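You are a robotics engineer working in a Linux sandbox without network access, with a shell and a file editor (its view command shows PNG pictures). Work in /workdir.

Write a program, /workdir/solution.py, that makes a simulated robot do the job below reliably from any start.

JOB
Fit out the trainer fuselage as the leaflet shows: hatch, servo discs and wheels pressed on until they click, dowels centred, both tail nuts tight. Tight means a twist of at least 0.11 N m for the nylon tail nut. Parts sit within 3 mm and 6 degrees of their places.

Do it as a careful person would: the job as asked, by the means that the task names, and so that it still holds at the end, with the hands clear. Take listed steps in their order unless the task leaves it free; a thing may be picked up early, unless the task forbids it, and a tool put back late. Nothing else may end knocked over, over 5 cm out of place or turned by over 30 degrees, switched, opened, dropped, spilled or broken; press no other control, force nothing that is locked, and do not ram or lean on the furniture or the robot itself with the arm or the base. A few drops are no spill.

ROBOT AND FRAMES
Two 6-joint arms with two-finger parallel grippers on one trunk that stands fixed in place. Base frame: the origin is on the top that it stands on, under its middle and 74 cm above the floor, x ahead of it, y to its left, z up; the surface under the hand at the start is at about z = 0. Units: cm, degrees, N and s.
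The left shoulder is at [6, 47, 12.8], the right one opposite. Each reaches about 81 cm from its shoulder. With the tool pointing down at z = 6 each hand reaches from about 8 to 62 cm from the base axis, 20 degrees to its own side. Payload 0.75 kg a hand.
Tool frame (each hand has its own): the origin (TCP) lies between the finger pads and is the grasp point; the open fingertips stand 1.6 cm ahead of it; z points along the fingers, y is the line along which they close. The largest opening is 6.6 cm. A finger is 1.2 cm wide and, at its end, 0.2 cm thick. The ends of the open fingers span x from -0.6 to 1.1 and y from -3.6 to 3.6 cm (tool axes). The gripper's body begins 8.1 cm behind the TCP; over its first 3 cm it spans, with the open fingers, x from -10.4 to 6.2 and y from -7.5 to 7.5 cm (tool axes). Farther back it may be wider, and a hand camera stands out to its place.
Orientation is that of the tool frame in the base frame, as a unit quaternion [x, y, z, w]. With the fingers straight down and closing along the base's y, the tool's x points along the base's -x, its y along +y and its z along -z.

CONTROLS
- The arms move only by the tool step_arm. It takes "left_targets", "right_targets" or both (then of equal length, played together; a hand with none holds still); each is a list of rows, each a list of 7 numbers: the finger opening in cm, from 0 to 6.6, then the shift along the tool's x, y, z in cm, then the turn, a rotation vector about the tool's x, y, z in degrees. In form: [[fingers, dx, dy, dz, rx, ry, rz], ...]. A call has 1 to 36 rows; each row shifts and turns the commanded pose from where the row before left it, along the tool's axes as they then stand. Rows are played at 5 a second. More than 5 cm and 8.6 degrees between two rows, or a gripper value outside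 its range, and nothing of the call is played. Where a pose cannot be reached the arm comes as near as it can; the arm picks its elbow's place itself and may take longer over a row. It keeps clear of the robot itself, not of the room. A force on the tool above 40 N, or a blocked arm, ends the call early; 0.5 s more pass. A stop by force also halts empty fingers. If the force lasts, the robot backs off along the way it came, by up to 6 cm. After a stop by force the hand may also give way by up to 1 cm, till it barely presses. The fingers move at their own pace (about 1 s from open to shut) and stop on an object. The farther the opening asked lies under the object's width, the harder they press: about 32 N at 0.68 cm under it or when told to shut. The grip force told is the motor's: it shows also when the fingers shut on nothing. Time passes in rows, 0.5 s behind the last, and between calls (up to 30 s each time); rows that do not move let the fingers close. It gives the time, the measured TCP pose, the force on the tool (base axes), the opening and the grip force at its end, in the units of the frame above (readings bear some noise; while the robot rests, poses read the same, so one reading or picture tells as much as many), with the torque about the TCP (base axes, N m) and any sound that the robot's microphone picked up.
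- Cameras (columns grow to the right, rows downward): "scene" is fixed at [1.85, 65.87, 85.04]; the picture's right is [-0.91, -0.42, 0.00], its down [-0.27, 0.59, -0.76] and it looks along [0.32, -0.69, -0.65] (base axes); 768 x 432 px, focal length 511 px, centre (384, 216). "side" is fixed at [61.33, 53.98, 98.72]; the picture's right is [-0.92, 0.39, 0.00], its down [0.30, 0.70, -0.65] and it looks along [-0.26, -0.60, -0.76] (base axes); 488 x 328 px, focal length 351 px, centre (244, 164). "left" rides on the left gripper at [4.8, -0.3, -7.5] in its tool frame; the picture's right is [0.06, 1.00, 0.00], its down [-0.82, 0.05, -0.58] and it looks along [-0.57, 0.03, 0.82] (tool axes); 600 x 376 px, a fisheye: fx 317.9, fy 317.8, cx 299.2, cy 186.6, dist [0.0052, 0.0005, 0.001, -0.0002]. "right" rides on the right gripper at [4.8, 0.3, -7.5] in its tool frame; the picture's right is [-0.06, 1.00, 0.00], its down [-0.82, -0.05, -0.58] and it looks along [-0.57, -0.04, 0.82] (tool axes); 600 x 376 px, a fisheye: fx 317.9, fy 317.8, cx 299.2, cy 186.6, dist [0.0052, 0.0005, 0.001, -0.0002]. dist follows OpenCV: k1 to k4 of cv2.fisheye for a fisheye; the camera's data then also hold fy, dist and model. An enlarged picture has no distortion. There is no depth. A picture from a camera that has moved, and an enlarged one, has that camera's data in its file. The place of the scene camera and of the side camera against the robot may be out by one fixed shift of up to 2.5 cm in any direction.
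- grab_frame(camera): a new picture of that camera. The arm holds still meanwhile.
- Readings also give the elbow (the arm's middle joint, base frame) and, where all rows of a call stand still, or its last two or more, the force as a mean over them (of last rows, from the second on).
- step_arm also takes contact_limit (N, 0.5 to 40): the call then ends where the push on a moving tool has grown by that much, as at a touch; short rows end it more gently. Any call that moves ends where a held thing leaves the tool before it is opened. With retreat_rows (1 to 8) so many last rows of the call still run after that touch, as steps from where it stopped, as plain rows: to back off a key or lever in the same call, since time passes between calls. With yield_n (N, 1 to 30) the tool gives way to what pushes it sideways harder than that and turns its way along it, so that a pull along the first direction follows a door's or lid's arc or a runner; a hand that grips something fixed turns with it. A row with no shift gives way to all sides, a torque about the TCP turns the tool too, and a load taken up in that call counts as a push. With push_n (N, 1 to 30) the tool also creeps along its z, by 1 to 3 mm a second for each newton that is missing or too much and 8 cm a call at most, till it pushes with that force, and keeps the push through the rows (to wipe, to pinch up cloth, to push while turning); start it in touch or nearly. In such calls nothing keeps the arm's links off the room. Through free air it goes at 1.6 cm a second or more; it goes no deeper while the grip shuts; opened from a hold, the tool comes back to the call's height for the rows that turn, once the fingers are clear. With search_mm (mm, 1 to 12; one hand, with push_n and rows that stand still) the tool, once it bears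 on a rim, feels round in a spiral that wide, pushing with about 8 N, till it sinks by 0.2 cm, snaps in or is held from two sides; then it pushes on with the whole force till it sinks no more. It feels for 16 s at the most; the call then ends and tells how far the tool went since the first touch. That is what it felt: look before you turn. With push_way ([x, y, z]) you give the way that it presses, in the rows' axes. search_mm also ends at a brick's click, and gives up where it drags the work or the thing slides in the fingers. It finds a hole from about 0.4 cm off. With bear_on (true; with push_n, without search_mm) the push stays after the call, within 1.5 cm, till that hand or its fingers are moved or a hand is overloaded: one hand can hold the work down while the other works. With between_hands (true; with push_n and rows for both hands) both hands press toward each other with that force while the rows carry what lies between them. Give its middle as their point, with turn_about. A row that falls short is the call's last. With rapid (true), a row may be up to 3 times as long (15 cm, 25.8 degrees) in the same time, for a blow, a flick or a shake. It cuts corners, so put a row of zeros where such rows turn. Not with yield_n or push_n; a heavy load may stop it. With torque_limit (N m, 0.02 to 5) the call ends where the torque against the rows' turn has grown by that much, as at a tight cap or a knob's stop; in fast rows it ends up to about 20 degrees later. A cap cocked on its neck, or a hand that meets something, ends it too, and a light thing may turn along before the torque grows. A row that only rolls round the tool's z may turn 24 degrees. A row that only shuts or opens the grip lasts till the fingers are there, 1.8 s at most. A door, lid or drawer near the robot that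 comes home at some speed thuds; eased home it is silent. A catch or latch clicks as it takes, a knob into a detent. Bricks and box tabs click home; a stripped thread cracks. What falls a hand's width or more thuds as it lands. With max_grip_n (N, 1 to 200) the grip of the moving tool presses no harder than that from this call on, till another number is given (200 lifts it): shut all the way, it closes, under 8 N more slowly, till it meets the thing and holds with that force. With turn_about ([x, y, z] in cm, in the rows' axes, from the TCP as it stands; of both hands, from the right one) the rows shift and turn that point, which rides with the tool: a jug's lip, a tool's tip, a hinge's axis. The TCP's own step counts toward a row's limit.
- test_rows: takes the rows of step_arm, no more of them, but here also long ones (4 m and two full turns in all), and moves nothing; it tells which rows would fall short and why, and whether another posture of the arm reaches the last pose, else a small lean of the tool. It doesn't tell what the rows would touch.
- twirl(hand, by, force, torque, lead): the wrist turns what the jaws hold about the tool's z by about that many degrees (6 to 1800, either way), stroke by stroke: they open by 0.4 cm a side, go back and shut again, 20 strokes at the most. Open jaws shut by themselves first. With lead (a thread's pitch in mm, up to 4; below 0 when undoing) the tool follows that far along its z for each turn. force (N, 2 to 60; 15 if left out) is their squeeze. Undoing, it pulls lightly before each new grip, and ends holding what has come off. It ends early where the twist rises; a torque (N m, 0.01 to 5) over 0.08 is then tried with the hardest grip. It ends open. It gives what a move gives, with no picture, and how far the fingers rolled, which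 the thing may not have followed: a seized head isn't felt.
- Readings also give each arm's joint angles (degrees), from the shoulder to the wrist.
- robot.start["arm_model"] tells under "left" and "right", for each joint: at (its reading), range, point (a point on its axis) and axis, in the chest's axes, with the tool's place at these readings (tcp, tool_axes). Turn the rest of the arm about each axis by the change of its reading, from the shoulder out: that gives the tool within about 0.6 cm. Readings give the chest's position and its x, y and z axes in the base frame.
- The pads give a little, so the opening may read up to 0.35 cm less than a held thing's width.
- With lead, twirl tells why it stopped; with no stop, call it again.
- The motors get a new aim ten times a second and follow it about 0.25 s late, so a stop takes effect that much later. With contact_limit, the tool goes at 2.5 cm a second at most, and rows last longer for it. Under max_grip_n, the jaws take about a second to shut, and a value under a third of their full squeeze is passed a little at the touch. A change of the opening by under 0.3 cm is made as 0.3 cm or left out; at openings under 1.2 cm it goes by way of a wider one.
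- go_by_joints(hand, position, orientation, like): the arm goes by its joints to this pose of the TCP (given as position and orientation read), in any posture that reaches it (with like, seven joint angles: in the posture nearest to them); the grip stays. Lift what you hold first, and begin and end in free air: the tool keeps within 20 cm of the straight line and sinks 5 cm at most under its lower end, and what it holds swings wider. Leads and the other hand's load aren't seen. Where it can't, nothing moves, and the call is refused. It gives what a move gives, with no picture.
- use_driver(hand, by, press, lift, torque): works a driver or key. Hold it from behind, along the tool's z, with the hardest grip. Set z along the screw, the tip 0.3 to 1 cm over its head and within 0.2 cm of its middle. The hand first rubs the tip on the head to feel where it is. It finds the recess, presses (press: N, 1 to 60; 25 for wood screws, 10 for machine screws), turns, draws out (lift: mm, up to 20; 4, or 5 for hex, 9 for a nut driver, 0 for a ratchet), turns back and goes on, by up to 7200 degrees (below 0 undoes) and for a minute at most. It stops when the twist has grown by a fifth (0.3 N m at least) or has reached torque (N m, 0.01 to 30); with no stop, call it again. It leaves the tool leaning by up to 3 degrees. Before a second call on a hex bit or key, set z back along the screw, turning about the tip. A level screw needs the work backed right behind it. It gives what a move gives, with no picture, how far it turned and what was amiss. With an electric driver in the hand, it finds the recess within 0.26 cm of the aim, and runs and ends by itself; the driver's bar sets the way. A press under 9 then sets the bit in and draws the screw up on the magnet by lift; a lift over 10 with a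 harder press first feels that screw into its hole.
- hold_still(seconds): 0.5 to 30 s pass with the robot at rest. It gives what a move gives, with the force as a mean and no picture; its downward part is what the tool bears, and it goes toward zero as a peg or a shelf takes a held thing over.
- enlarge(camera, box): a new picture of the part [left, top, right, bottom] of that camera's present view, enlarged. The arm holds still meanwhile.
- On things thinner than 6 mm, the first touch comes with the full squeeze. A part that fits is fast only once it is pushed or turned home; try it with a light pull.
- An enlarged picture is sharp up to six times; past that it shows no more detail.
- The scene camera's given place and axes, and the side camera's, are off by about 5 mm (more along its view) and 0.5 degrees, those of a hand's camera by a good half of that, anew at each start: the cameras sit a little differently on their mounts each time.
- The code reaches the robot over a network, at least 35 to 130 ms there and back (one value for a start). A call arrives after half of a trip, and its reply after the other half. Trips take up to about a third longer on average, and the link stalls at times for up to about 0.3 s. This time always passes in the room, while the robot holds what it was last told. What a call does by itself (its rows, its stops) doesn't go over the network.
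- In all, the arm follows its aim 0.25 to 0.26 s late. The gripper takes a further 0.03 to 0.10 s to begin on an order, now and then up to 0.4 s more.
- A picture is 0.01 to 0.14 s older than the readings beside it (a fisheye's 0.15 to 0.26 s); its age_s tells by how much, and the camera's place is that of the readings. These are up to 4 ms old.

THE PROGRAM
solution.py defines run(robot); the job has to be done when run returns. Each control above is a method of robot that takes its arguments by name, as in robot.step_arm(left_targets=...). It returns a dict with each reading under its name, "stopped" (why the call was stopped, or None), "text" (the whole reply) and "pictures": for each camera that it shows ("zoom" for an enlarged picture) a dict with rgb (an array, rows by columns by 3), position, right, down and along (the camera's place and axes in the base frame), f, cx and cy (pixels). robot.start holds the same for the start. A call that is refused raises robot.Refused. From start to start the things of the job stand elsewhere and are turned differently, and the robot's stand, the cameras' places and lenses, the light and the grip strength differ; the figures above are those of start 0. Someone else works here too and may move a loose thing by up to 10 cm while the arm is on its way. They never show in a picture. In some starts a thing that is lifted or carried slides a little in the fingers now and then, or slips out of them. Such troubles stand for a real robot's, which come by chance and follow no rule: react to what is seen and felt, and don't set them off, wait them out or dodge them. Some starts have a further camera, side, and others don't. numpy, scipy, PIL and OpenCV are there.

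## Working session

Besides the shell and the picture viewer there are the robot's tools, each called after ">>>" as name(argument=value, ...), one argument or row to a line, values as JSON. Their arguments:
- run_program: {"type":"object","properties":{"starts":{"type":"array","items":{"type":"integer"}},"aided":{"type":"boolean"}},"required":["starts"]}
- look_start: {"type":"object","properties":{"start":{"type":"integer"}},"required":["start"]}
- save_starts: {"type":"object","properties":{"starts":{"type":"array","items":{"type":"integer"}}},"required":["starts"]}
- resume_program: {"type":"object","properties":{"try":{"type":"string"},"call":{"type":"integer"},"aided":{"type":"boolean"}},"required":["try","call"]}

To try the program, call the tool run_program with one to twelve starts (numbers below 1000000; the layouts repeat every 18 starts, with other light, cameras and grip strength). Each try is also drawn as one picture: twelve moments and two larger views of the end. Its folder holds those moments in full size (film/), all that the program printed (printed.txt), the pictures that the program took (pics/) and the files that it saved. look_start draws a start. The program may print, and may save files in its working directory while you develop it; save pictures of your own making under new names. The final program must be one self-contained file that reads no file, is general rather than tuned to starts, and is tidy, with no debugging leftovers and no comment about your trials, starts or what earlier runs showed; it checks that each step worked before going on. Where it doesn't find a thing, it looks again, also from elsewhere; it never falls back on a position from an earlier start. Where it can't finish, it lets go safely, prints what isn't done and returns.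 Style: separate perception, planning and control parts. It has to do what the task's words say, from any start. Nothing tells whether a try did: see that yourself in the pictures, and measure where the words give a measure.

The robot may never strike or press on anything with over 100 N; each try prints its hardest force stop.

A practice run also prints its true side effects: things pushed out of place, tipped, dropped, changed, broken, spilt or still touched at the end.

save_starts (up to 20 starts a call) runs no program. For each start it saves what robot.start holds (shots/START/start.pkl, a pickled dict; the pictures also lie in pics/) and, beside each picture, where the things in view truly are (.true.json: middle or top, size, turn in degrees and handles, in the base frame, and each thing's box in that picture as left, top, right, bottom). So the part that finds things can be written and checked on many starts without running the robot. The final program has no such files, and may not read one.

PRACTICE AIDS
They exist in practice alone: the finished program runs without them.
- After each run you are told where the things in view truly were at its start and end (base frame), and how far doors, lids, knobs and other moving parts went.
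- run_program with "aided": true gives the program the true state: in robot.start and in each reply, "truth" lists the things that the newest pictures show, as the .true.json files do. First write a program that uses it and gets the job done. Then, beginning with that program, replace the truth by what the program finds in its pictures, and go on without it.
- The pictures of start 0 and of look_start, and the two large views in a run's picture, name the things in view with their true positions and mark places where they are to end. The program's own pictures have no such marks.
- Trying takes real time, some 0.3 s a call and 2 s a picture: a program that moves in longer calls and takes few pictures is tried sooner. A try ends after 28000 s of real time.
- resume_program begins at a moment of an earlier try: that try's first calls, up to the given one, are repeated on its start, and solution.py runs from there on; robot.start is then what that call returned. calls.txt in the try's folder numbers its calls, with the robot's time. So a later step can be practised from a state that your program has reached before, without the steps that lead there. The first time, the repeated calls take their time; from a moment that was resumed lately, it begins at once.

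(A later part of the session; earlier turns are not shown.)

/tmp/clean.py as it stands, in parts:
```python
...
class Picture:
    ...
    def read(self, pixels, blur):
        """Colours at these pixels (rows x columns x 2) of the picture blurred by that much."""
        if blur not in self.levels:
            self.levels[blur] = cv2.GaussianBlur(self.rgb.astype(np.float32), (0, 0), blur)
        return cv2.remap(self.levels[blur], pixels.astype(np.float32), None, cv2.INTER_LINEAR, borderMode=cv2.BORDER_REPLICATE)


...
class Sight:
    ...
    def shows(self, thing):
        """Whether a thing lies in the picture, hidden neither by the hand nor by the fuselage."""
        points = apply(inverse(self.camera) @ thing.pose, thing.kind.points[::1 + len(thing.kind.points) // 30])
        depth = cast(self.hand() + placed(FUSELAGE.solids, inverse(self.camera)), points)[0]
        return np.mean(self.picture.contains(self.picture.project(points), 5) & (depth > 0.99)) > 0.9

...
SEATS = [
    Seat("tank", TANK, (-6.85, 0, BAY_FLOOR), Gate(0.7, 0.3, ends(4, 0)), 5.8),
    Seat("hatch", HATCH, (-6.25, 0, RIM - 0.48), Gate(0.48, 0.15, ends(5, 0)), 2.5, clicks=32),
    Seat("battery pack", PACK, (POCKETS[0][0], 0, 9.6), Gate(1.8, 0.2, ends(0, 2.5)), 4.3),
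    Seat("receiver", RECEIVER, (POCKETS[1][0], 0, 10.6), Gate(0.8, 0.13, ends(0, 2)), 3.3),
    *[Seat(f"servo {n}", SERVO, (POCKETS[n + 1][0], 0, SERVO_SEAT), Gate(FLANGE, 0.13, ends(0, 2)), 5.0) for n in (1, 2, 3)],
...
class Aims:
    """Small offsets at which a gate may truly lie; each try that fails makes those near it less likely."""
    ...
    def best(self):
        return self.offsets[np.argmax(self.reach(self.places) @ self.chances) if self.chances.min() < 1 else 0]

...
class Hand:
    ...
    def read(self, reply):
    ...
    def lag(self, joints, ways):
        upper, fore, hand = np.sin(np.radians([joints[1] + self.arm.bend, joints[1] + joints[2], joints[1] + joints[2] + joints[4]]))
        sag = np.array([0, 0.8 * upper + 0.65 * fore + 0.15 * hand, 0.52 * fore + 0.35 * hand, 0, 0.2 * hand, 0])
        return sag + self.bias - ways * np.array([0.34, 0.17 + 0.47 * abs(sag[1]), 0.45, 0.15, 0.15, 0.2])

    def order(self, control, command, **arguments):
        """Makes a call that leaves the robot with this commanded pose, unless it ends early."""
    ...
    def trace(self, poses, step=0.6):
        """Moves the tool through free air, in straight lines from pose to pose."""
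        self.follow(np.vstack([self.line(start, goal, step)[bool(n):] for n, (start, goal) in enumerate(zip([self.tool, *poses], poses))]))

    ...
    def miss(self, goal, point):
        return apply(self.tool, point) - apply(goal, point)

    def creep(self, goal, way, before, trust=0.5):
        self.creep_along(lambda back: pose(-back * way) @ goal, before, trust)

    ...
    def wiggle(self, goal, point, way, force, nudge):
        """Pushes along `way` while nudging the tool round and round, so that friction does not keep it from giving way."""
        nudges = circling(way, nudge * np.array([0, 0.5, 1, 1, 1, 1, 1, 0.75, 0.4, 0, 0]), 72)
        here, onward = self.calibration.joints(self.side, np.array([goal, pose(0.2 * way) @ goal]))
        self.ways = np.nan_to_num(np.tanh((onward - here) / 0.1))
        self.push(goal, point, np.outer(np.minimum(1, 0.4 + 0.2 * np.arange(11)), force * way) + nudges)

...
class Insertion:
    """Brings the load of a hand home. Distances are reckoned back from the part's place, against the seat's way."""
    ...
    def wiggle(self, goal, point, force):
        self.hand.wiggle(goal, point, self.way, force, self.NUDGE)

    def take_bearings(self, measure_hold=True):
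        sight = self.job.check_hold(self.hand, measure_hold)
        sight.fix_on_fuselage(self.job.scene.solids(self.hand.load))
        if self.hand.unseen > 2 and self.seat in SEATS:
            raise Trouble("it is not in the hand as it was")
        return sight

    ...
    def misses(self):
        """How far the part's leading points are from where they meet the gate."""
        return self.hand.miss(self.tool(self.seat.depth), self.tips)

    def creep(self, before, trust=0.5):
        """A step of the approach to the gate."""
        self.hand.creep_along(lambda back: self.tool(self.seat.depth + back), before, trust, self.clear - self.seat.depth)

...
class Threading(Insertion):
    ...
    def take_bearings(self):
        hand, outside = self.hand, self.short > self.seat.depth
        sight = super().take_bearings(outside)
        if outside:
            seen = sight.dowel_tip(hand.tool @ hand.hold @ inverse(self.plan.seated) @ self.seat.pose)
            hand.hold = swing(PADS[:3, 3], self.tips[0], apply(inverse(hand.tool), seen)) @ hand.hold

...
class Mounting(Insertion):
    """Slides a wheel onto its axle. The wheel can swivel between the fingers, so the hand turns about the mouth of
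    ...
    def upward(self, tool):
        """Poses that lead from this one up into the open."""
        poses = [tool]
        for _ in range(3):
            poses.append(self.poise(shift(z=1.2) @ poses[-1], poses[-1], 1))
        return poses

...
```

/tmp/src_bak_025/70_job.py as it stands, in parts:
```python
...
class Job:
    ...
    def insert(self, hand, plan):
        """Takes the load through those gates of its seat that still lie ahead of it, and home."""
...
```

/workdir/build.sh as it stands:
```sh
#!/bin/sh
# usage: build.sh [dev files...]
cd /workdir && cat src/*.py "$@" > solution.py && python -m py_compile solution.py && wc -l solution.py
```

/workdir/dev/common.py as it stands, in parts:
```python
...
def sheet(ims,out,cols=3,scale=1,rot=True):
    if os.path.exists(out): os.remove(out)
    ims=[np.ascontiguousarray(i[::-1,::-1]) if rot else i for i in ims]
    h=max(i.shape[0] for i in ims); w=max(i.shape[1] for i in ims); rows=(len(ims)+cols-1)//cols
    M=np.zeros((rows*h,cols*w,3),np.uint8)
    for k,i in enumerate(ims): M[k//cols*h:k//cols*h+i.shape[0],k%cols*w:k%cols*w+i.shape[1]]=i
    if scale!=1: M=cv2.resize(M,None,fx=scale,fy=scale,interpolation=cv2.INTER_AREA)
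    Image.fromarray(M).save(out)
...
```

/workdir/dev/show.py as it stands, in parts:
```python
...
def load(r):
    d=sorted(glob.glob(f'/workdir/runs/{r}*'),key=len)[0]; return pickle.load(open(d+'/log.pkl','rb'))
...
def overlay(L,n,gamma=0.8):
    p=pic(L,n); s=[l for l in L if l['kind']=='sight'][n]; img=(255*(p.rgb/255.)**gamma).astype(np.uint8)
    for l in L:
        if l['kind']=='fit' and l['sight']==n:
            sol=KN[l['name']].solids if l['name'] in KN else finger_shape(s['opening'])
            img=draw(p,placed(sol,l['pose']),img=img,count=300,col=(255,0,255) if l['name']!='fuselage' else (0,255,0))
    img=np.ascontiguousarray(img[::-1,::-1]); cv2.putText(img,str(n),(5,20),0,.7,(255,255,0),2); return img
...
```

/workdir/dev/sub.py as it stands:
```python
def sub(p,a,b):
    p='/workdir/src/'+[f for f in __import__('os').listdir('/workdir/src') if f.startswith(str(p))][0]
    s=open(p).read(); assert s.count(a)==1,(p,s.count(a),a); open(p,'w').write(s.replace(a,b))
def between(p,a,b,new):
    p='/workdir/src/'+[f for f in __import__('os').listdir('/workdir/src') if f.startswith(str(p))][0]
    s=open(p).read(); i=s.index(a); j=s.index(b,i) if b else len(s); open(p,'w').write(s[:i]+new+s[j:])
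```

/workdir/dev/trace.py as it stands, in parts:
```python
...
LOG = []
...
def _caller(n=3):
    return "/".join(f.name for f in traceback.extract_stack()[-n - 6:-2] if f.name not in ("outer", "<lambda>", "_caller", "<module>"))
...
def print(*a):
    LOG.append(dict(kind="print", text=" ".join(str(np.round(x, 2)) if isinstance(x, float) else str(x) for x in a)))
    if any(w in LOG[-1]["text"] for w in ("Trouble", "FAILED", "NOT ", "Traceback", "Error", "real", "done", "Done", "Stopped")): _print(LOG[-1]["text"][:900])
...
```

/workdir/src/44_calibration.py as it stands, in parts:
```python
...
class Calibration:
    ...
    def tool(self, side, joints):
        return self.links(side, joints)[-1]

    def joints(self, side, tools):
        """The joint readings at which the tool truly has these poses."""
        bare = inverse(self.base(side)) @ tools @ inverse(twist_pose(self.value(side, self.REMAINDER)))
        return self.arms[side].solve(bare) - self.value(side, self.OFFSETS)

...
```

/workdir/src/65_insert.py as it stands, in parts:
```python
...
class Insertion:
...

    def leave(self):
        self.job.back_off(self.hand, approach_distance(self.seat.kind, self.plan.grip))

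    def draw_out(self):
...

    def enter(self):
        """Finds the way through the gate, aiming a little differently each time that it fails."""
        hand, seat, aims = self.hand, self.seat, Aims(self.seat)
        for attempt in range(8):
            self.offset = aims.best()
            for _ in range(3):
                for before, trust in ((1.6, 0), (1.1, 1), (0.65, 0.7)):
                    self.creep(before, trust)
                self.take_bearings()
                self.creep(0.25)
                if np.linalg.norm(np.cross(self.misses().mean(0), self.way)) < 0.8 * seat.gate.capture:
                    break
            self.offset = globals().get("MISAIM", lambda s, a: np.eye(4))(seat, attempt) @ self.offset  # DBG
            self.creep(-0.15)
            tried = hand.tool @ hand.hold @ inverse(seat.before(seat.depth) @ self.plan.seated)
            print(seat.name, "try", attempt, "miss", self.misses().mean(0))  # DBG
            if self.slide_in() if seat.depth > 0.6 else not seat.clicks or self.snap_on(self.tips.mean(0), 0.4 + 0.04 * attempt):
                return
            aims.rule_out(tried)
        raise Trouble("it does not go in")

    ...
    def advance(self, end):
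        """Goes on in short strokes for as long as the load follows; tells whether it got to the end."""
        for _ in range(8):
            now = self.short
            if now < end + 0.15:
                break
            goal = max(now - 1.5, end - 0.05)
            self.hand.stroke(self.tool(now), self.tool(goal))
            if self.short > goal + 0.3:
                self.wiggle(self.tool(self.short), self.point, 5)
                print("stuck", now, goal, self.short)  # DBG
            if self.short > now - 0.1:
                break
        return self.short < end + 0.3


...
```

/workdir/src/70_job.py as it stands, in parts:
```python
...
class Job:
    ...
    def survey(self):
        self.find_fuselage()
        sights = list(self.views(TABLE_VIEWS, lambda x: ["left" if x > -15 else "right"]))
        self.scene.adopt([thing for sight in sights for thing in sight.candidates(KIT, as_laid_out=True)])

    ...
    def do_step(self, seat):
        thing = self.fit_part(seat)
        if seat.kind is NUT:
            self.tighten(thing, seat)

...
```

```bash
cd /workdir; cat src/70_job.py; sed -n 95,190p src/52_grips.py
```

```text
# ======================================================================================================
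# THE JOB
# ======================================================================================================
WIDE, CLOSE, AHEAD = [95, 0, 505, 10], [100, 0, 500, 200], [100, 90, 500, 290]
FUSELAGE_VIEWS = [("right", (-25, 2, 10)), ("right", (-50, 0, 10)), ("left", (-6, 2, 10))]
TABLE_VIEWS = [(14, -9), (15, 12), (14, 27), (-6, 22), (-26, 22), (-46, 21), (-65, 14), (-66, -2)]
APPROACH = ((1.5, 0), (0.8, 1), (0.2, 0.7))
NUT_TORQUE = 0.16


def report(seat, trouble):
    print(f"Trouble with the {seat.name}: {trouble}.")


class Job:
    def __init__(self, robot):
        self.robot, self.calibration, self.scene = robot, Calibration(robot.start), Scene()
        self.planner = Planner(self.calibration, self.scene)
        self.hands = {side: Hand(robot, self.calibration, side) for side in SIDES}

    # ---- moving and looking
    def go(self, hand, joints, opening=None):
        hand.fingers = hand.fingers if opening is None else opening
        balls = hand.balls() if opening is None else np.vstack([hand.balls(), hand.balls(opening)])
        hand.travel(self.planner.route(hand.side, hand.joints, joints, balls, hand.load))

    def park(self, hand):
        if np.abs(hand.joints - PARKED[hand.side]).max() > 5:
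            self.go(hand, PARKED[hand.side])

    def move(self, hand, tool, opening=None):
        """Takes a tool to a pose, after sending the other arm home."""
        self.park(next(other for other in self.hands.values() if other is not hand))
        joints = self.calibration.joints(hand.side, tool)
        if np.isnan(joints).any():
            raise OutOfReach
        self.go(hand, joints, opening)

    def look(self, hand, box):
        return Sight(self.calibration, hand.side, hand.picture(box), hand.opening)

    def close_up(self, hand, kind):
        """A picture of a part in or just before the fingers; a dowel reaches far ahead of them."""
        return self.look(hand, AHEAD if kind is DOWEL else CLOSE)

    def look_at(self, point, sides=SIDES, distance=38):
        side, tool = self.planner.view(np.array(point, float), distance, sides)
        self.move(self.hands[side], tool, MAX_OPENING)
        return self.look(self.hands[side], WIDE)

    # ---- finding things
    def find_fuselage(self):
        """Roughly from the fixed camera, then closely from each hand, which also shows where the hands truly are."""
        picture = Picture(self.robot.start["pictures"]["scene"])
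        camera = inverse(self.calibration.fuselage) @ picture.camera
        self.calibration.move_fuselage(camera @ notice_fuselage(Colouring(picture, camera), (24, 15, 20)).pose)
        for number, (side, point) in enumerate(FUSELAGE_VIEWS):
            self.sight_fuselage(side, point, number > 0)

    def sight_fuselage(self, side, point, known):
        for ahead, distance in ((0, 34), (5, 40), (-5, 40), (10, 36), (0, 42)):
            with contextlib.suppress(Trouble):
                sight = self.look_at(np.add(point, (ahead, 0, 0)), [side], distance)
                sight.fix_on_fingers()
                if not known:
                    sight.seek_fuselage((9 + 2 * abs(ahead), 6 + abs(ahead), 4))
                if sight.fix_on_fuselage():
                    return
                known = False
                self.calibration.loosen()
        raise Trouble("the fuselage was not found")

    def views(self, places, sides=lambda x: SIDES):
        """Pictures of those of these places on the table that a hand's camera can get over."""
        for x, y in places:
            with contextlib.suppress(Trouble):
                sight = self.look_at((x, y, 0), sides(x))
                sight.fix_on_fuselage(self.scene.solids())
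                yield sight

    def survey(self):
        self.find_fuselage()
        sights = list(self.views(TABLE_VIEWS, lambda x: ["left" if x > -15 else "right"]))
        self.scene.adopt([thing for sight in sights for thing in sight.candidates(KIT, as_laid_out=True)])

    def update_from(self, sight):
        """Forgets the loose things that a picture should show and doesn't, and takes in the missing ones that it shows."""
        for thing in list(self.scene.loose):
            if sight.shows(thing) and sight.measure(thing, thing.leeway(0.2, 2), self.scene.solids(thing)).quality < 0.5:
                self.scene.loose.remove(thing)
        self.scene.adopt(sight.candidates([kind for kind in KIT if self.scene.missing(kind)]))

    def search(self, kind, last):
        """Looks for a missing thing: first where it was last, then farther and farther from there."""
        for sight in self.views([last, *sorted(TABLE_VIEWS, key=lambda view: np.linalg.norm(view - last))]):
            self.update_from(sight)
            if not self.scene.missing(kind):
                return

    def locate(self, hand, thing, leeway=0.4):
        """Measures from close by where a thing lies."""
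        seen = self.close_up(hand, thing.kind).pin_down(thing, thing.leeway(leeway, 4), self.scene.solids(thing))
        if seen.quality < 0.52:
            self.scene.mistakes.append(Thing(thing.kind, thing.pose))
            raise Trouble("it is not where it was")
        thing.pose = seen.pose

    def examine(self, sight, plan):
        """Measures how a part sits in its seat."""
        thing, seat = plan.thing, plan.seat
        shown, leeway = thing, doubt(0.2, 2.5, pose(thing.centre))
        if seat in HOLES:
            thing.pose = seat.before(seat.shortfall(thing.pose)[0]) @ plan.seated
            shown, leeway = Thing(DOWEL_ENDS, thing.pose), doubt(0.03 + 0.35 * np.abs(seat.way), 0.4, pose(thing.centre))
        sight.fix_on_fuselage(self.scene.solids())
        seen = sight.pin_down(shown, leeway, self.scene.solids(thing))
        print(seat.name, "seen", seen.quality, "short, aside", *seat.shortfall(seen.pose), "angle", angle_between(seen.pose, plan.seated))  # DBG
        if seen.quality < 0.42:
            raise Trouble("it is not where it was put")
        thing.pose = seen.pose

    # ---- picking up
    def take(self, hand, plan):
        thing, grip = plan.thing, plan.grip
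        back = approach_distance(thing.kind, grip)
        self.move(hand, plan.pick(back), grip.open)
        thing.pose = plan.lying
        if plan.seat.holds(plan.lying):
            self.examine(self.close_up(hand, thing.kind), plan)
        else:
            self.locate(hand, thing)
        plan.lying = thing.pose
        way = plan.pick()[:3, 2]
        for before, trust in APPROACH:
            hand.creep(plan.pick(max(back - 2.2, 0.7)), way, before, trust)
        if back > 4:
            hand.stroke(plan.pick(back - 2), plan.pick(1.2), 0.7)
        hand.creep(plan.pick(0.6), way, 0.05, 0.6)
        hand.creep(plan.pick(), way, 0)
        hand.grasp(thing, grip)
        print(thing.kind.name, "grip miss", hand.miss(plan.pick(), (0.3, 0, 1.6)), "width", hand.opening - grip.width, "tilt", np.degrees(np.arccos(-hand.tool[2, 2])), hand.side, hand.reply[hand.side + "_finger_force"])  # DBG

    def check_hold(self, hand, measure=True):
        """Takes a picture and measures in it how the load sits in the fingers."""
        sight = self.close_up(hand, hand.load.kind)
        if measure:
            held = sight.find_held(hand.load.kind, hand.hold, self.scene.solids(hand.load))
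            print("held", held.quality, np.r_[(d := pose_twist(inverse(PADS) @ held.pose @ inverse(hand.hold) @ PADS))[:3], np.degrees(d[3:])])  # DBG
            hand.hold = held.pose if held.quality > 0.45 else hand.hold
            hand.unseen = hand.unseen + 1 if held.quality < 0.33 else 0
        sight.carried = placed(hand.load.kind.solids, hand.hold)
        return sight

    def make_room(self, thing, seat):
        """Swings the tailplane a step round on its stand, towards where the hand has room to grip it."""
        hand = self.hands["right"]
        self.move(hand, shift(z=3) @ self.planner.nudge(thing, seat)[0], 3)
        self.locate(hand, thing)
        start, goal, due = self.planner.nudge(thing, seat)
        self.move(hand, shift(z=3) @ start, 0)
        for before, trust in (*APPROACH, (0, 0.5)):
            hand.creep(start, -UP, before, trust)
        print("nudging", thing.pose[:3, 3], heading(thing.pose), start[:3, 3], start[:3, 2], hand.miss(start, (0.3, 0, 1.6)))  # DBG
        hand.stroke(start, goal, 0.3)
        hand.stroke(goal, blend(goal, start, 0.3))
        thing.pose = due
        hand.trace([shift(z=4) @ hand.tool], 1)
        hand.set_fingers(3)
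        self.locate(hand, thing, 0.7)
        print("dragged to", thing.pose[:3, 3], heading(thing.pose), "due", due[:3, 3], heading(due))  # DBG

    # ---- putting in
    def insertion(self, hand, plan):
        return (Mounting if plan.seat in AXLES else Threading if plan.seat in HOLES else Insertion)(self, hand, plan)

    def back_off(self, hand, distance):
        hand.trace(self.planner.withdrawal(hand.side, hand.tool, hand.balls(), distance), 1)

    def let_go(self, hand):
        """Opens fingers that are shut or hold something, and draws them back."""
        if hand.load:
            hand.release()
        if hand.fingers == 0:
            with contextlib.suppress(Trouble):
                hand.set_fingers(hand.opening + 1.3)
                self.back_off(hand, 4)

    def inspect(self, hand, plan):
        """Whether the part that was just let go is seen to sit in its place, from where the hand is or else from above.
        A dowel is judged from above, where both its ends show."""
        seat, verdicts = plan.seat, []
        for distance in (22, 30) if seat in HOLES else (0, 22, 30):
            with contextlib.suppress(Trouble):
                sight = self.look_at(plan.thing.centre, SIDES, distance) if distance else self.look(hand, CLOSE)
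                self.examine(sight, plan)
                if seat in HOLES:
                    return seat.is_filled_by(plan.thing.pose) and not sight.lies_on_rim(plan.thing.pose)
                if seat.clicks and not hand.clicked():
                    return False
                verdicts.append(seat.is_filled_by(plan.thing.pose))
                if verdicts[-1]:
                    break
        if not verdicts:
            raise Trouble("it is not where it was put")
        return verdicts[-1]

    def put_back(self, hand, plan):
        """Draws the load out of its seat and lays it where it came from."""
        short, aside = plan.seat.shortfall(hand.tool @ hand.hold)
        if -1 < short < plan.seat.clear + 0.3 and aside < 1.5:
            with contextlib.suppress(Trouble):
                self.insertion(hand, plan).draw_out()
        spot = Seat.spot(plan.thing.kind, plan.lying)
        for _ in range(2):
            with contextlib.suppress(Trouble):
                if hand.load:
                    Insertion(self, hand, Plan(0, plan.side, plan.grip, plan.thing, plan.lying, spot, spot.pose)).carry_out()

    # ---- tightening
    def wind(self, hand, tools, entry):
        """Turns a nut stroke by stroke through these tool poses; tells whether it stopped the hand three times running."""
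        self.move(hand, tools[entry] @ shift(z=-2.5), NUT_OPENING)
        self.look(hand, CLOSE).fix_on_fuselage(self.scene.solids())
        for before, trust in (*APPROACH, (0, 0.5)):
            hand.creep(tools[entry], tools[entry][:3, 2], before, trust)
        marks, stops = np.linspace(0, len(tools) - 1, int(len(tools) / 1.5) + 2), 0
        path = np.array([np.interp(marks, np.arange(len(tools)), joint) for joint in self.calibration.joints(hand.side, tools).T]).T
        reached = lambda: np.linalg.norm(path - hand.joints, axis=1).argmin()
        print("swing", len(tools), entry, tools[0][:3, 2], tools[-1][:3, 2])  # DBG
        for stroke in range(800 // (len(tools) - 3)):
            hand.follow(path[max(reached(), 1)::-1], NUT_OPENING)
            if stroke and not stops:
                hand.bias = np.clip(hand.bias + 0.5 * (hand.joints - path[0]), -1.5, 1.5)
            miss = hand.miss(tools[0], (0.3, 0, 1.2)) @ tools[0][:3, :3]  # DBG
            try:
                hand.follow(path, 0, torque_limit=NUT_TORQUE)
                stops = 0
            except Stopped:
                stops += 1
            print("stroke", stroke, miss, reached(), "of", len(path), hand.opening, -hand.reply[hand.side + "_moment"][2], (hand.reply["stopped"] or "")[:60], hand.sounds)  # DBG
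            if hand.opening < 1:
                raise Trouble("the fingers missed it")
            if stops > 2:
                return True
        return False

    def is_down(self, hand, nut, seat):
        sight = self.look(hand, CLOSE)
        sight.fix_on_fuselage(self.scene.solids())
        seen = sight.measure(nut, doubt([0.02, 0.02, 0.3], 0.3, pose(nut.centre)), self.scene.solids(nut))
        print(seat.name, "strokes done, seen", seen.quality, seen.pose[:3, 3] - seat.pose[:3, 3])  # DBG
        return seen.quality > 0.4 and seat.shortfall(seen.pose)[0] < 0.4

    def tighten(self, nut, seat):
        """Winds a nut on till it is tight and seen to be down, with another stroke after each that fails."""
        for side, tools, entry in itertools.islice(self.planner.swings(nut, seat), 4):
            hand = self.hands[side]
            try:
                tight = self.wind(hand, tools, entry)
                hand.set_fingers(NUT_OPENING)
                self.back_off(hand, 3)
                if tight and self.is_down(hand, nut, seat):
                    return
            except Trouble as trouble:
                report(seat, trouble)
                self.let_go(hand)
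        raise Trouble("it did not come tight")

    # ---- the steps
    def next_plan(self, seat):
        """The next move that brings a part nearer to this seat."""
        if self.scene.missing(seat.kind):
            self.search(seat.kind, seat.pose[:2, 3] + (0, 15))
        things = [thing for thing in self.scene.loose if thing.kind is seat.kind]
        if not things:
            raise Trouble("it was not found")
        covered = [thing for thing in self.planner.covered(seat) if thing.kind is NUT] if seat.kind is TAILPLANE else []
        plan = covered and self.planner.relay(covered[0], SEATS[15])
        return plan or self.planner.choose([thing for thing in things if seat.holds(thing.pose)] or things, seat)

    def carry_out(self, plan):
        hand = self.hands[plan.side]
        hand.sounds = ""
        self.take(hand, plan)
        if not plan.seat.holds(plan.lying):
            self.scene.traces.append(Thing(plan.thing.kind, plan.lying))
            hand.trace(self.planner.lift(hand.side, hand.tool, hand.balls(), plan.thing), 0.9)
            self.check_hold(hand)
        self.insertion(hand, plan).carry_out()
        if plan.grip in RIGHTING_GRIPS:
            self.find_again(plan.thing)
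            return False
        return self.inspect(hand, plan)

    def find_again(self, thing):
        if thing in self.scene.loose:
            self.scene.loose.remove(thing)
        self.search(thing.kind, thing.centre[:2])

    def recover(self, plan):
        """Frees the hand after a trouble, and finds the part again; tells whether it is in its place after all."""
        hand, thing = self.hands[plan.side], plan.thing
        self.planner.setbacks.append((plan.side, plan.put() if hand.load else plan.pick()))
        if hand.load and not plan.seat.holds(plan.lying) and not hand.clicked():
            self.put_back(hand, plan)
        self.let_go(hand)
        if plan.seat.holds(thing.pose):
            with contextlib.suppress(Trouble):
                return self.inspect(hand, plan)
        self.find_again(thing)
        return False

    def free_tailplane(self, seat):
        thing = next(thing for thing in self.scene.loose if thing.kind is TAILPLANE)
        try:
            self.make_room(thing, seat)
        except Trouble as trouble:
            report(seat, trouble)
            self.let_go(self.hands["right"])
            self.find_again(thing)

    def fit_part(self, seat):
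        """Fits a part in its seat, in a limited number of moves."""
        for _ in range(12):
            plan = self.next_plan(seat)
            if plan is None and seat.kind is TAILPLANE:
                self.free_tailplane(seat)
                continue
            if plan is None:
                raise Trouble("no grip reaches both the part and its place")
            try:
                placed_well = self.carry_out(plan)
            except Trouble as trouble:
                report(seat, trouble)
                print("TROUBLE at", plan.thing.centre, "from", apply(plan.lying, plan.thing.kind.centre))  # DBG
                placed_well = self.recover(plan)
            if placed_well and plan.seat is seat:
                plan.thing.pose = plan.seated
                self.scene.loose.remove(plan.thing)
                self.scene.fitted.append(plan.thing)
                return plan.thing
            if plan.seat is seat:  # DBG
                print(seat.name, "NOT SEATED")  # DBG
        raise Trouble("it would not go into its place")

    def do_step(self, seat):
        thing = self.fit_part(seat)
        if seat.kind is NUT:
            self.tighten(thing, seat)

    def clear_hands(self):
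        for hand in self.hands.values():
            self.let_go(hand)
            with contextlib.suppress(Trouble):
                self.park(hand)


def run(robot):
    job, left_to_do = Job(robot), list(SEATS)
    try:
        job.survey()
        for seat in SEATS:
            job.do_step(seat)
            left_to_do.remove(seat)
        print("Done: all parts are fitted and both tail nuts are tight.")
    except Exception as trouble:
        print(__import__("traceback").format_exc()[-700:])  # DBG
        print(f"Stopped at the {left_to_do[0].name}: {trouble}. Not done: {', '.join(seat.name for seat in left_to_do)}.")
    job.clear_hands()
    def __init__(self, name, kind, position, gate, clear, way=-UP, clicks=0, short=0.0, play=0.3):
        self.name, self.kind, self.pose, self.way = name, kind, pose(position), np.array(way, float)
        self.gate, self.depth, self.clear, self.clicks = gate, gate.before, clear, clicks
        self.short, self.play = short, 0.5 if clicks else play

    @classmethod
    def spot(cls, kind, where):
        """A place to put a part down for a while."""
        seat = cls("spot", kind, (0, 0, 0), Gate(0, 0.4), 2.5)
        seat.pose = where
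        return seat

    def before(self, distance):
        return pose(-distance * self.way)

    def shortfall(self, where):
        """How far a part at this pose has yet to go along the way, and how far it is off to the side."""
        apart = apply(self.pose, self.kind.centre) - apply(where, self.kind.centre)
        return apart @ self.way, np.linalg.norm(np.cross(apart, self.way))

    def holds(self, where):
        """Whether a part at this pose is at least partly in."""
        short, aside = self.shortfall(where)
        return -1 - self.depth < short < self.depth - 0.2 and aside < 0.35

    def is_filled_by(self, where):
        """Whether a part that is seen at this pose is where it is to be let go. Only a dowel has no stop to keep it from going too far."""
        short, aside = self.shortfall(where)
        return aside < max(self.play, 0.3) and -(self.play if self.kind is DOWEL else 0.6) < short - self.short < self.play


def ends(x, y):
    return (x, y, 0), (-x, -y, 0)


SERVO_SEAT = TRAY - FLANGE
SEATS = [
    Seat("tank", TANK, (-6.85, 0, BAY_FLOOR), Gate(0.7, 0.3, ends(4, 0)), 5.8),
    Seat("hatch", HATCH, (-6.25, 0, RIM - 0.48), Gate(0.48, 0.15, ends(5, 0)), 2.5, clicks=32),
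    Seat("battery pack", PACK, (POCKETS[0][0], 0, 9.6), Gate(1.8, 0.2, ends(0, 2.5)), 4.3),
    Seat("receiver", RECEIVER, (POCKETS[1][0], 0, 10.6), Gate(0.8, 0.13, ends(0, 2)), 3.3),
    *[Seat(f"servo {n}", SERVO, (POCKETS[n + 1][0], 0, SERVO_SEAT), Gate(FLANGE, 0.13, ends(0, 2)), 5.0) for n in (1, 2, 3)],
    *[Seat(f"servo disc {n}", DISC, (POCKETS[n + 1][0], SHAFT_Y, SERVO_SEAT + 3.8), Gate(0.4, 0.1), 2.0, clicks=29)
      for n in (1, 2, 3)],
    *[Seat(f"{name} dowel", DOWEL, (x, 0, DOWEL_HEIGHT), Gate(DOWEL_HALF_LENGTH + 4, 0.11, [DOWEL_TIP]), 11.5, (0, -1, 0), play=0.19)
      for name, x in zip(("front", "rear"), DOWEL_HOLES)],
    Seat("tailplane", TAILPLANE, (STUD_X, 0, TAIL_SEAT), Gate(STUD_TOP - TAIL_SEAT, 0.13, ends(0, STUD_Y)), 3.8, play=0.4),
    Seat("fin", FIN, (STUD_X, 0, TAIL_SEAT + 0.6), Gate(STUD_TOP - TAIL_SEAT - 0.6, 0.13, ends(0, STUD_Y)), 3.2, play=0.5),
    *[Seat(f"{name} tail nut", NUT, (STUD_X, side * STUD_Y, TAIL_SEAT + 1), Gate(STUD_TOP - TAIL_SEAT - 1, 0.11), 2.8, short=0.35)
      for name, side in zip(SIDES, (1, -1))],
    *[Seat(f"{name} wheel", WHEEL, (AXLE_X, side * (COLLAR_Y + WHEEL_HALF_WIDTH), AXLE_Z),
           Gate(AXLE_END - COLLAR_Y, 0.13, [(0, -side * WHEEL_HALF_WIDTH, 0)]), 2.5, (0, -side, 0), clicks=32)
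      for name, side in (("right", -1), ("left", 1))],
]
HOLES, AXLES = ([seat for seat in SEATS if seat.kind is kind] for kind in (DOWEL, WHEEL))


class Aims:
    """Small offsets at which a gate may truly lie; each try that fails makes those near it less likely."""

    def __init__(self, seat, count=300):
        self.way, self.gate = seat.way, seat.gate
        self.points = apply(seat.before(seat.depth) @ seat.pose, seat.gate.points)
        centre, spread = self.points.mean(0), np.r_[0.11 * (1 - np.abs(seat.way)), np.radians(0.9) * seat.way * (len(self.points) > 1)]
        twists = np.vstack([np.zeros(6), RANDOM.normal(size=(count, 6)) * spread])
        self.offsets = [pose(centre) @ twist_pose(twist) @ pose(-centre) for twist in twists]
        self.places, self.chances = np.array([apply(offset, self.points) for offset in self.offsets]), np.ones(count + 1)

    def reach(self, places):
        apart = np.linalg.norm(np.cross(self.places - places[..., None, :, :], self.way), axis=-1).max(-1)
        return 1 / (1 + (apart / self.gate.capture) ** 4)

    def best(self):
        return self.offsets[np.argmax(self.reach(self.places) @ self.chances) if self.chances.min() < 1 else 0]

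    def rule_out(self, offset):
        self.chances *= 1 - 0.85 * self.reach(apply(offset, self.points))
```

```bash
cd /workdir; cat > /tmp/t8.py <<'E'
sys=__import__('sys'); sys.argv=['x']
exec(open('/workdir/dev/show.py').read().split("if __name__")[0])
A=load('044_start72'); B=load('044_start76')
sheet([overlay(A,180),overlay(A,181),overlay(A,189),overlay(B,151),overlay(B,152),overlay(B,153)],'/workdir/v/a.png',3,1,rot=False)
E
python /tmp/t8.py; python dev/show.py 044_start72 1699 1770 | cut -c1-190 | head -70
```

```text
1699 >> Trouble with the right wheel: it sticks.
1700 >> TROUBLE at [20.6  29.02  2.96] from [20.6  29.02  2.96]
1701 >> course 5.2 [0.04 0.15 0.16 0.16 0.15 0.24 0.35]
1702 t1636.7 r draw_out/trace/follow n26  tip [ -9.51 -14.82   7.73] lag [ 0.3   2.7   0.27  0.21  0.63 -0.06] ---++- F [ 2.1  3.  -2.7] o5.15  
1703 t1637.7 r recover/let_go/set_fingers n1  tip [ -9.48 -14.82   7.81] lag [ 0.28  2.65  0.22  0.35  0.65 -0.24] ---++- F [ 3.2  4.3 -3.3] o6.46  
1704 t1639.2 r back_off/trace/follow n5  tip [-10.07 -13.15  10.98] lag [-0.25  2.04  0.61 -0.12 -0.36  0.07] +-+-++ F [11.2  8.6  0. ] o6.46  
1705 t1642.1 r go/travel/follow n11  tip [-15.64  -6.44  26.84] lag [ 0.47  1.74  0.57 -0.17  0.2   0.4 ] --+++- F [5.7 4.3 1. ] o6.46  
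1707   fit s181 fuselage q0.70 n231 s2.4 d [-0.07 -0.07 -0.03] [-0.23 -0.13 -0.14]
1708 t1648.2 r go/travel/follow n21  tip [-44.2   16.93  27.98] lag [ 0.44  0.59 -0.2   0.2   0.22  0.04] --+-++ F [3.5 2.  3.3] o6.46  
1709 t1653.2 l go/travel/follow n22  tip [17.11 -4.26 28.64] lag [ 0.36  0.33  1.41 -0.24 -0.    0.26] -+-+-- F [-7.7  5.6 -5.4] o6.59  
1711   fit s182 fuselage q0.73 n291 s1.2 d [ 0.02 -0.04  0.04] [ 0.1  -0.03  0.12]
1712 t1656.7 l go/travel/follow n11  tip [15.52 12.27 29.27] lag [ 0.52  1.47  0.1  -0.27 -0.12  0.43] --+++- F [ 4.7 -4.1  3.6] o6.59  
1714   fit s183 fuselage q0.58 n353 s1.1 d [ 0.   -0.01  0.  ] [ 0.04 -0.04 -0.13]
1715 t1662.0 l go/travel/follow n19  tip [44.86 16.39 27.98] lag [-0.02  0.82  0.09 -0.13 -0.03  0.33] +-++++ F [ 3.6 -1.8  3.1] o6.59  
1716 t1667.5 r go/travel/follow n24  tip [-6.27 22.15 28.89] lag [-0.19  0.46  0.98 -0.18 -0.01  0.4 ] ++-++- F [-1.2 -6.5 -4.1] o6.46  
1718   fit s184 fuselage q0.91 n510 s1.9 d [ 0.05  0.01 -0.03] [-0.18 -0.05  0.18]
1719 t1671.3 r go/travel/follow n12  tip [-22.09  19.4   28.74] lag [ 0.52  1.34 -0.26  0.03  0.33  0.23] --+++- F [3.8 5.  2.9] o6.46  
1721   fit s185 fuselage q0.87 n516 s1.1 d [ 0.02 -0.02  0.02] [-0.15 -0.04  0.03]
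1722 t1676.0 r go/travel/follow n16  tip [-44.28  16.87  27.84] lag [ 0.58  0.55  0.09 -0.08  0.07  0.24] --+--+ F [2.  0.8 1.6] o6.46  
1723 t1681.0 l go/travel/follow n22  tip [14.64 26.98 29.28] lag [ 0.79  0.13  1.13 -0.35  0.08  0.72] -+-+-- F [-1.4  4.1 -3.6] o6.59  
1725   fit s186 fuselage q0.74 n367 s0.8 d [-0.03  0.   -0.04] [-0.03  0.06 -0.03]
1726 t1686.6 l go/travel/follow n21  tip [44.92 16.3  27.99] lag [ 0.11  0.89  0.12 -0.13 -0.25  0.23] +-++++ F [ 2.8 -1.6  1.4] o6.59  
1727 t1688.5 r go/travel/follow n6  tip [-45.06  16.37  28.66] lag [ 0.52  0.26  0.83 -0.14  0.2   0.49] -+-++- F [-3.1  0.3 -3.6] o6.46  
1729   fit s187 fuselage q0.91 n248 s1.0 d [-0.04  0.03 -0.03] [-0.03  0.04  0.05]
1730 t1694.8 r go/travel/follow n18  tip [-65.98  -1.59  28.97] lag [ 0.05  0.17  1.23  0.22  0.16 -0.1 ] -+-+-- F [-6.3  3.4 -4.5] o6.46  
1732   fit s188 fuselage q0.73 n102 s2.3 d [ 0.   -0.    0.09] [ 0.16  0.12 -0.19]
1733   fit s188 wheel q0.64 n21 s1.7 d [ 0.22 -0.04  0.01] [-0.21 -0.02  3.04]
1734 t1699.3 r go/travel/follow n14  tip [-64.85  14.45  29.19] lag [ 0.37  0.77 -0.04 -0.12  0.51  0.08] --+--+ F [ 3.2 -1.8  3. ] o6.46  
1736   fit s189 fuselage q0.85 n166 s1.8 d [-0.05  0.06 -0.07] [-0.02 -0.08 -0.11]
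1737 >> right wheel NOT SEATED
1738 t1705.9 r go/travel/follow n26  tip [-13.64   8.87  28.45] lag [-0.28  0.3   1.1   0.07  0.28  0.32] ++-+-- F [-5.  -5.1 -4.5] o6.46  
1740   fit s190 fuselage q0.84 n581 s1.2 d [0.03 0.02 0.03] [-0.13 -0.07  0.07]
1741 t1709.5 r go/travel/follow n11  tip [-6.34 21.97 29.08] lag [-0.37  0.55  0.47 -0.01  0.31  0.15] ++--+- F [-3.  -7.1 -5.3] o6.46  
1743   fit s191 fuselage q0.92 n504 s1.3 d [ 0.02  0.02 -0.05] [-0.09 -0.01  0.1 ]
1744 t1713.8 r go/travel/follow n12  tip [-22.24  19.12  28.65] lag [ 0.2   1.37 -0.12 -0.04  0.16  0.05] --+-+- F [2.8 4.9 3.9] o6.46  
1746   fit s192 fuselage q0.87 n523 s0.7 d [-0.01  0.02 -0.02] [-0.05  0.01  0.02]
1747 t1718.3 r go/travel/follow n16  tip [-44.23  16.85  27.8 ] lag [ 0.71  0.59  0.15 -0.08  0.08  0.38] --+--+ F [3.6 2.2 3. ] o6.46  
1748 t1722.7 l go/travel/follow n19  tip [15.57 12.15 29.24] lag [ 0.69  0.2   1.26 -0.24 -0.22  0.57] -+-+-- F [-3.5  5.3 -4.3] o6.59  
1750   fit s193 fuselage q0.57 n342 s0.8 d [ 0.   -0.02  0.01] [ 0.08 -0.01 -0.08]
1751 t1726.4 l go/travel/follow n11  tip [16.98 -4.27 28.63] lag [-0.31  0.49  1.19 -0.24  0.01  0.25] ++---- F [-7.   4.5 -3.5] o6.59  
1753   fit s194 fuselage q0.70 n289 s1.9 d [0.01 0.01 0.1 ] [ 0.01 -0.02  0.19]
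1754 t1731.5 l go/travel/follow n18  tip [14.7  27.04 29.18] lag [ 0.65  1.09  0.38 -0.23 -0.11  0.71] --+++- F [ 2.9 -4.   2.5] o6.59  
1756   fit s195 fuselage q0.72 n374 s0.8 d [-0.03  0.   -0.04] [-0.04  0.02 -0.05]
1757 t1737.0 l go/travel/follow n21  tip [44.94 16.37 28.03] lag [-0.02  0.73  0.13 -0.01 -0.11  0.35] +-++++ F [ 2.8 -1.1  2.6] o6.59  
1758 t1738.8 r go/travel/follow n6  tip [-45.01  16.36  28.61] lag [ 0.88  0.02  1.1  -0.38 -0.2   0.5 ] -+-++- F [-3.8 -0.3 -5. ] o6.46  
1760   fit s196 fuselage q0.90 n259 s0.8 d [-0.02  0.02 -0.01] [-0.07 -0.01  0.05]
1761 t1744.0 r go/travel/follow n15  tip [-64.74  14.14  29.04] lag [ 0.67  0.19  0.93 -0.13  0.13  0.23] -+-+-- F [-1.9  1.9 -2.2] o6.46  
1763   fit s197 fuselage q0.86 n183 s1.9 d [-0.09  0.08 -0.01] [-0.   -0.06 -0.11]
1764 t1748.0 r go/travel/follow n14  tip [-65.73  -1.6   29.  ] lag [-0.14  0.34  0.89 -0.12  0.4   0.31] ++-++- F [-6.5  2.3 -5. ] o6.46  
1766   fit s198 fuselage q0.72 n109 s2.7 d [ 0.02 -0.02  0.14] [ 0.12  0.13 -0.09]
1767   fit s198 wheel q0.58 n22 s0.8 d [ 0.04  0.02 -0.  ] [-0.16 -0.02 -1.04]
1768 >> Traceback (most recent call last):
  File "solution.py", line 2520, in run
    job.do_step(seat)
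    ~~~~~~~~~~~^^^^^^
  File "solution.py", line 2504, in do_step
    thing = self.fit_part(seat)
  Fil
1769 >> Stopped at the right wheel: no grip reaches both the part and its place. Not done: right wheel, left wheel.
```

View /workdir/v/a.png

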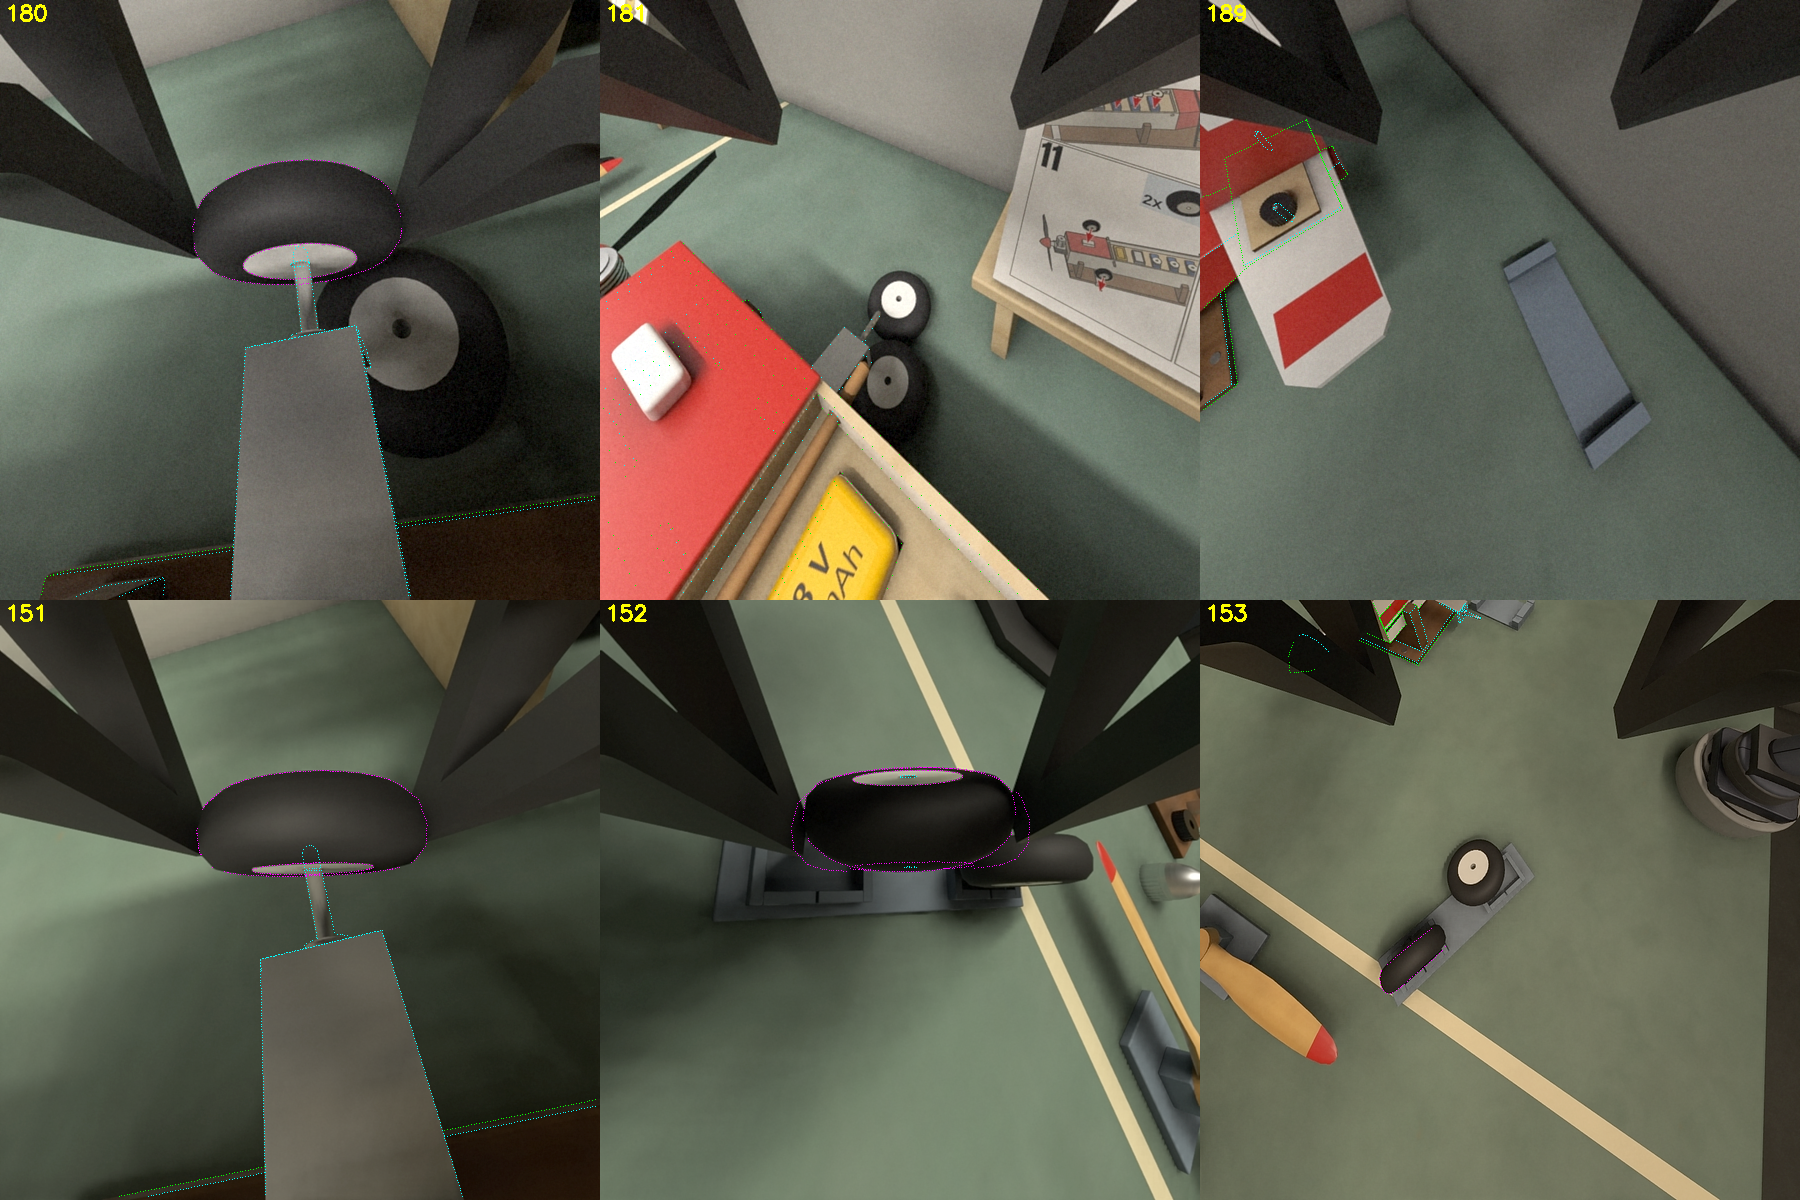

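```bash
cd /workdir; mkdir -p v/src_044 && cp src/*.py v/src_044/; cat > /tmp/e1.py <<'E'
exec(open('/workdir/dev/sub.py').read())
sub(65,'''    def enter(self):
        """Finds the way through the gate, aiming a little differently each time that it fails."""
        hand, seat, aims = self.hand, self.seat, Aims(self.seat)
        for attempt in range(8):
            self.offset = aims.best()
            for _ in range(3):
                for before, trust in ((1.6, 0), (1.1, 1), (0.65, 0.7)):
                    self.creep(before, trust)
                self.take_bearings()
                self.creep(0.25)
                if np.linalg.norm(np.cross(self.misses().mean(0), self.way)) < 0.8 * seat.gate.capture:
                    break
            self.offset = globals().get("MISAIM", lambda s, a: np.eye(4))(seat, attempt) @ self.offset  # DBG
            self.creep(-0.15)
''','''    def astray(self):
        return np.linalg.norm(np.cross(self.misses().mean(0), self.way))

    def approach(self):
        """Brings the part up to the gate."""
        for _ in range(3):
            for before, trust in ((1.6, 0), (1.1, 1), (0.65, 0.7)):
                self.creep(before, trust)
            self.take_bearings()
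            self.creep(0.25)
            if self.astray() < 0.8 * self.seat.gate.capture:
                break
        self.creep(-0.15)

    def enter(self):
        """Finds the way through the gate, aiming a little differently each time that it fails."""
        hand, seat, aims = self.hand, self.seat, Aims(self.seat)
        for attempt in range(8):
            self.offset = aims.best()
            self.approach()
''')
sub(65,'''                self.wiggle(self.tool(self.short), self.point, 5)
                print("stuck", now, goal, self.short)  # DBG''','''                self.hand.wiggle(self.tool(self.short), self.point, self.way, 5, Insertion.NUDGE)
                print("stuck", now, goal, self.short, self.hand.miss(self.tool(self.short), self.point))  # DBG''')
sub(65,'''    def leave(self):
        self.hand.trace(self.upward(self.hand.tool))
''','''    def approach(self):
        """A push beside the mouth of the hub would only swivel the wheel, so the approach is repeated till it ends well."""
        for attempt in range(7):
            super().approach()
            print("approach", attempt, self.misses().mean(0))  # DBG
            if self.astray() < 0.2 + 0.025 * attempt:
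                return

    def advance(self, end):
        """A wheel that sticks may have given way in the fingers, which a picture shows."""
        for _ in range(3):
            super().advance(end)
            if self.short < 0.6:
                return
            self.take_bearings()

    def leave(self):
        self.hand.trace(self.upward(self.hand.tool))
''')
E
python /tmp/e1.py; grep -n "MISAIM" -r src dev | head; cat > dev/x9.py <<'E'
TIME_LIMIT = 780
MODE = dict(like=False, trust=1.0)
def _send2(self, joints):
    before = self.joints.copy()
    self.aim, told = joints, joints - self.lag(joints, self.ways)
    goal = self.arm.tool(told)
    like = np.insert(told, 2, 0).tolist() if MODE["like"] else self.reply[self.side + "_joint angles"]
    try:
        self.order(self.robot.go_by_joints, goal, hand=self.side, position=goal[:3, 3].tolist(), orientation=Rotation.from_matrix(goal[:3, :3]).as_quat().tolist(), like=like)
    finally:
        h = self
        LOG.append(dict(kind="send", by=_caller(), side=h.side, aim=joints, before=before, joints=h.joints.copy(), ways=h.ways.copy(), bias=h.bias.copy(), lag=h.lag(joints, h.ways), tool=h.tool, t=h.reply["t"], force=h.reply[h.side + "_force"]))
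Hand.send = _send2
_come = Mounting.come_near
def _ab(self):
    _come(self)
    if MODE.get("tested"): return
    MODE["tested"] = True
    for before, trust in ((1.6, 0), (1.1, 1), (0.65, 0.7)): self.creep(before, trust)
    self.take_bearings()
    keep = self.hand.bias.copy(); self.offset = self.seat.before(0.45)
    for like, scale in ((False, 1), (True, 1), (True, 0.35), (False, 0.35), (True, 0.001)):
        MODE["like"] = like; self.hand.bias = np.zeros(6)
        for _ in range(4):
            b = self.hand.bias.copy()
            self.creep(1.6, 0); self.hand.bias = b + scale * (self.hand.bias - b)
            for before, trust in ((1.1, 1), (0.65, 0.7), (0.25, 0.5)): self.creep(before, trust * scale)
            m = self.misses().mean(0); self.creep(-0.15)
            print("AB", int(like), scale, m, self.misses().mean(0))
    MODE["like"] = False; self.offset = np.eye(4); self.hand.bias = keep
Mounting.come_near = _ab
def experiment(robot):
    job = Job(robot); job.survey()
    job.do_step(SEATS[16])
    print("done right wheel")
E
./build.sh dev/trace.py dev/x9.py
```

```text
dev/x2.py:2:def MISAIM(seat, attempt):
2686 solution.py
```

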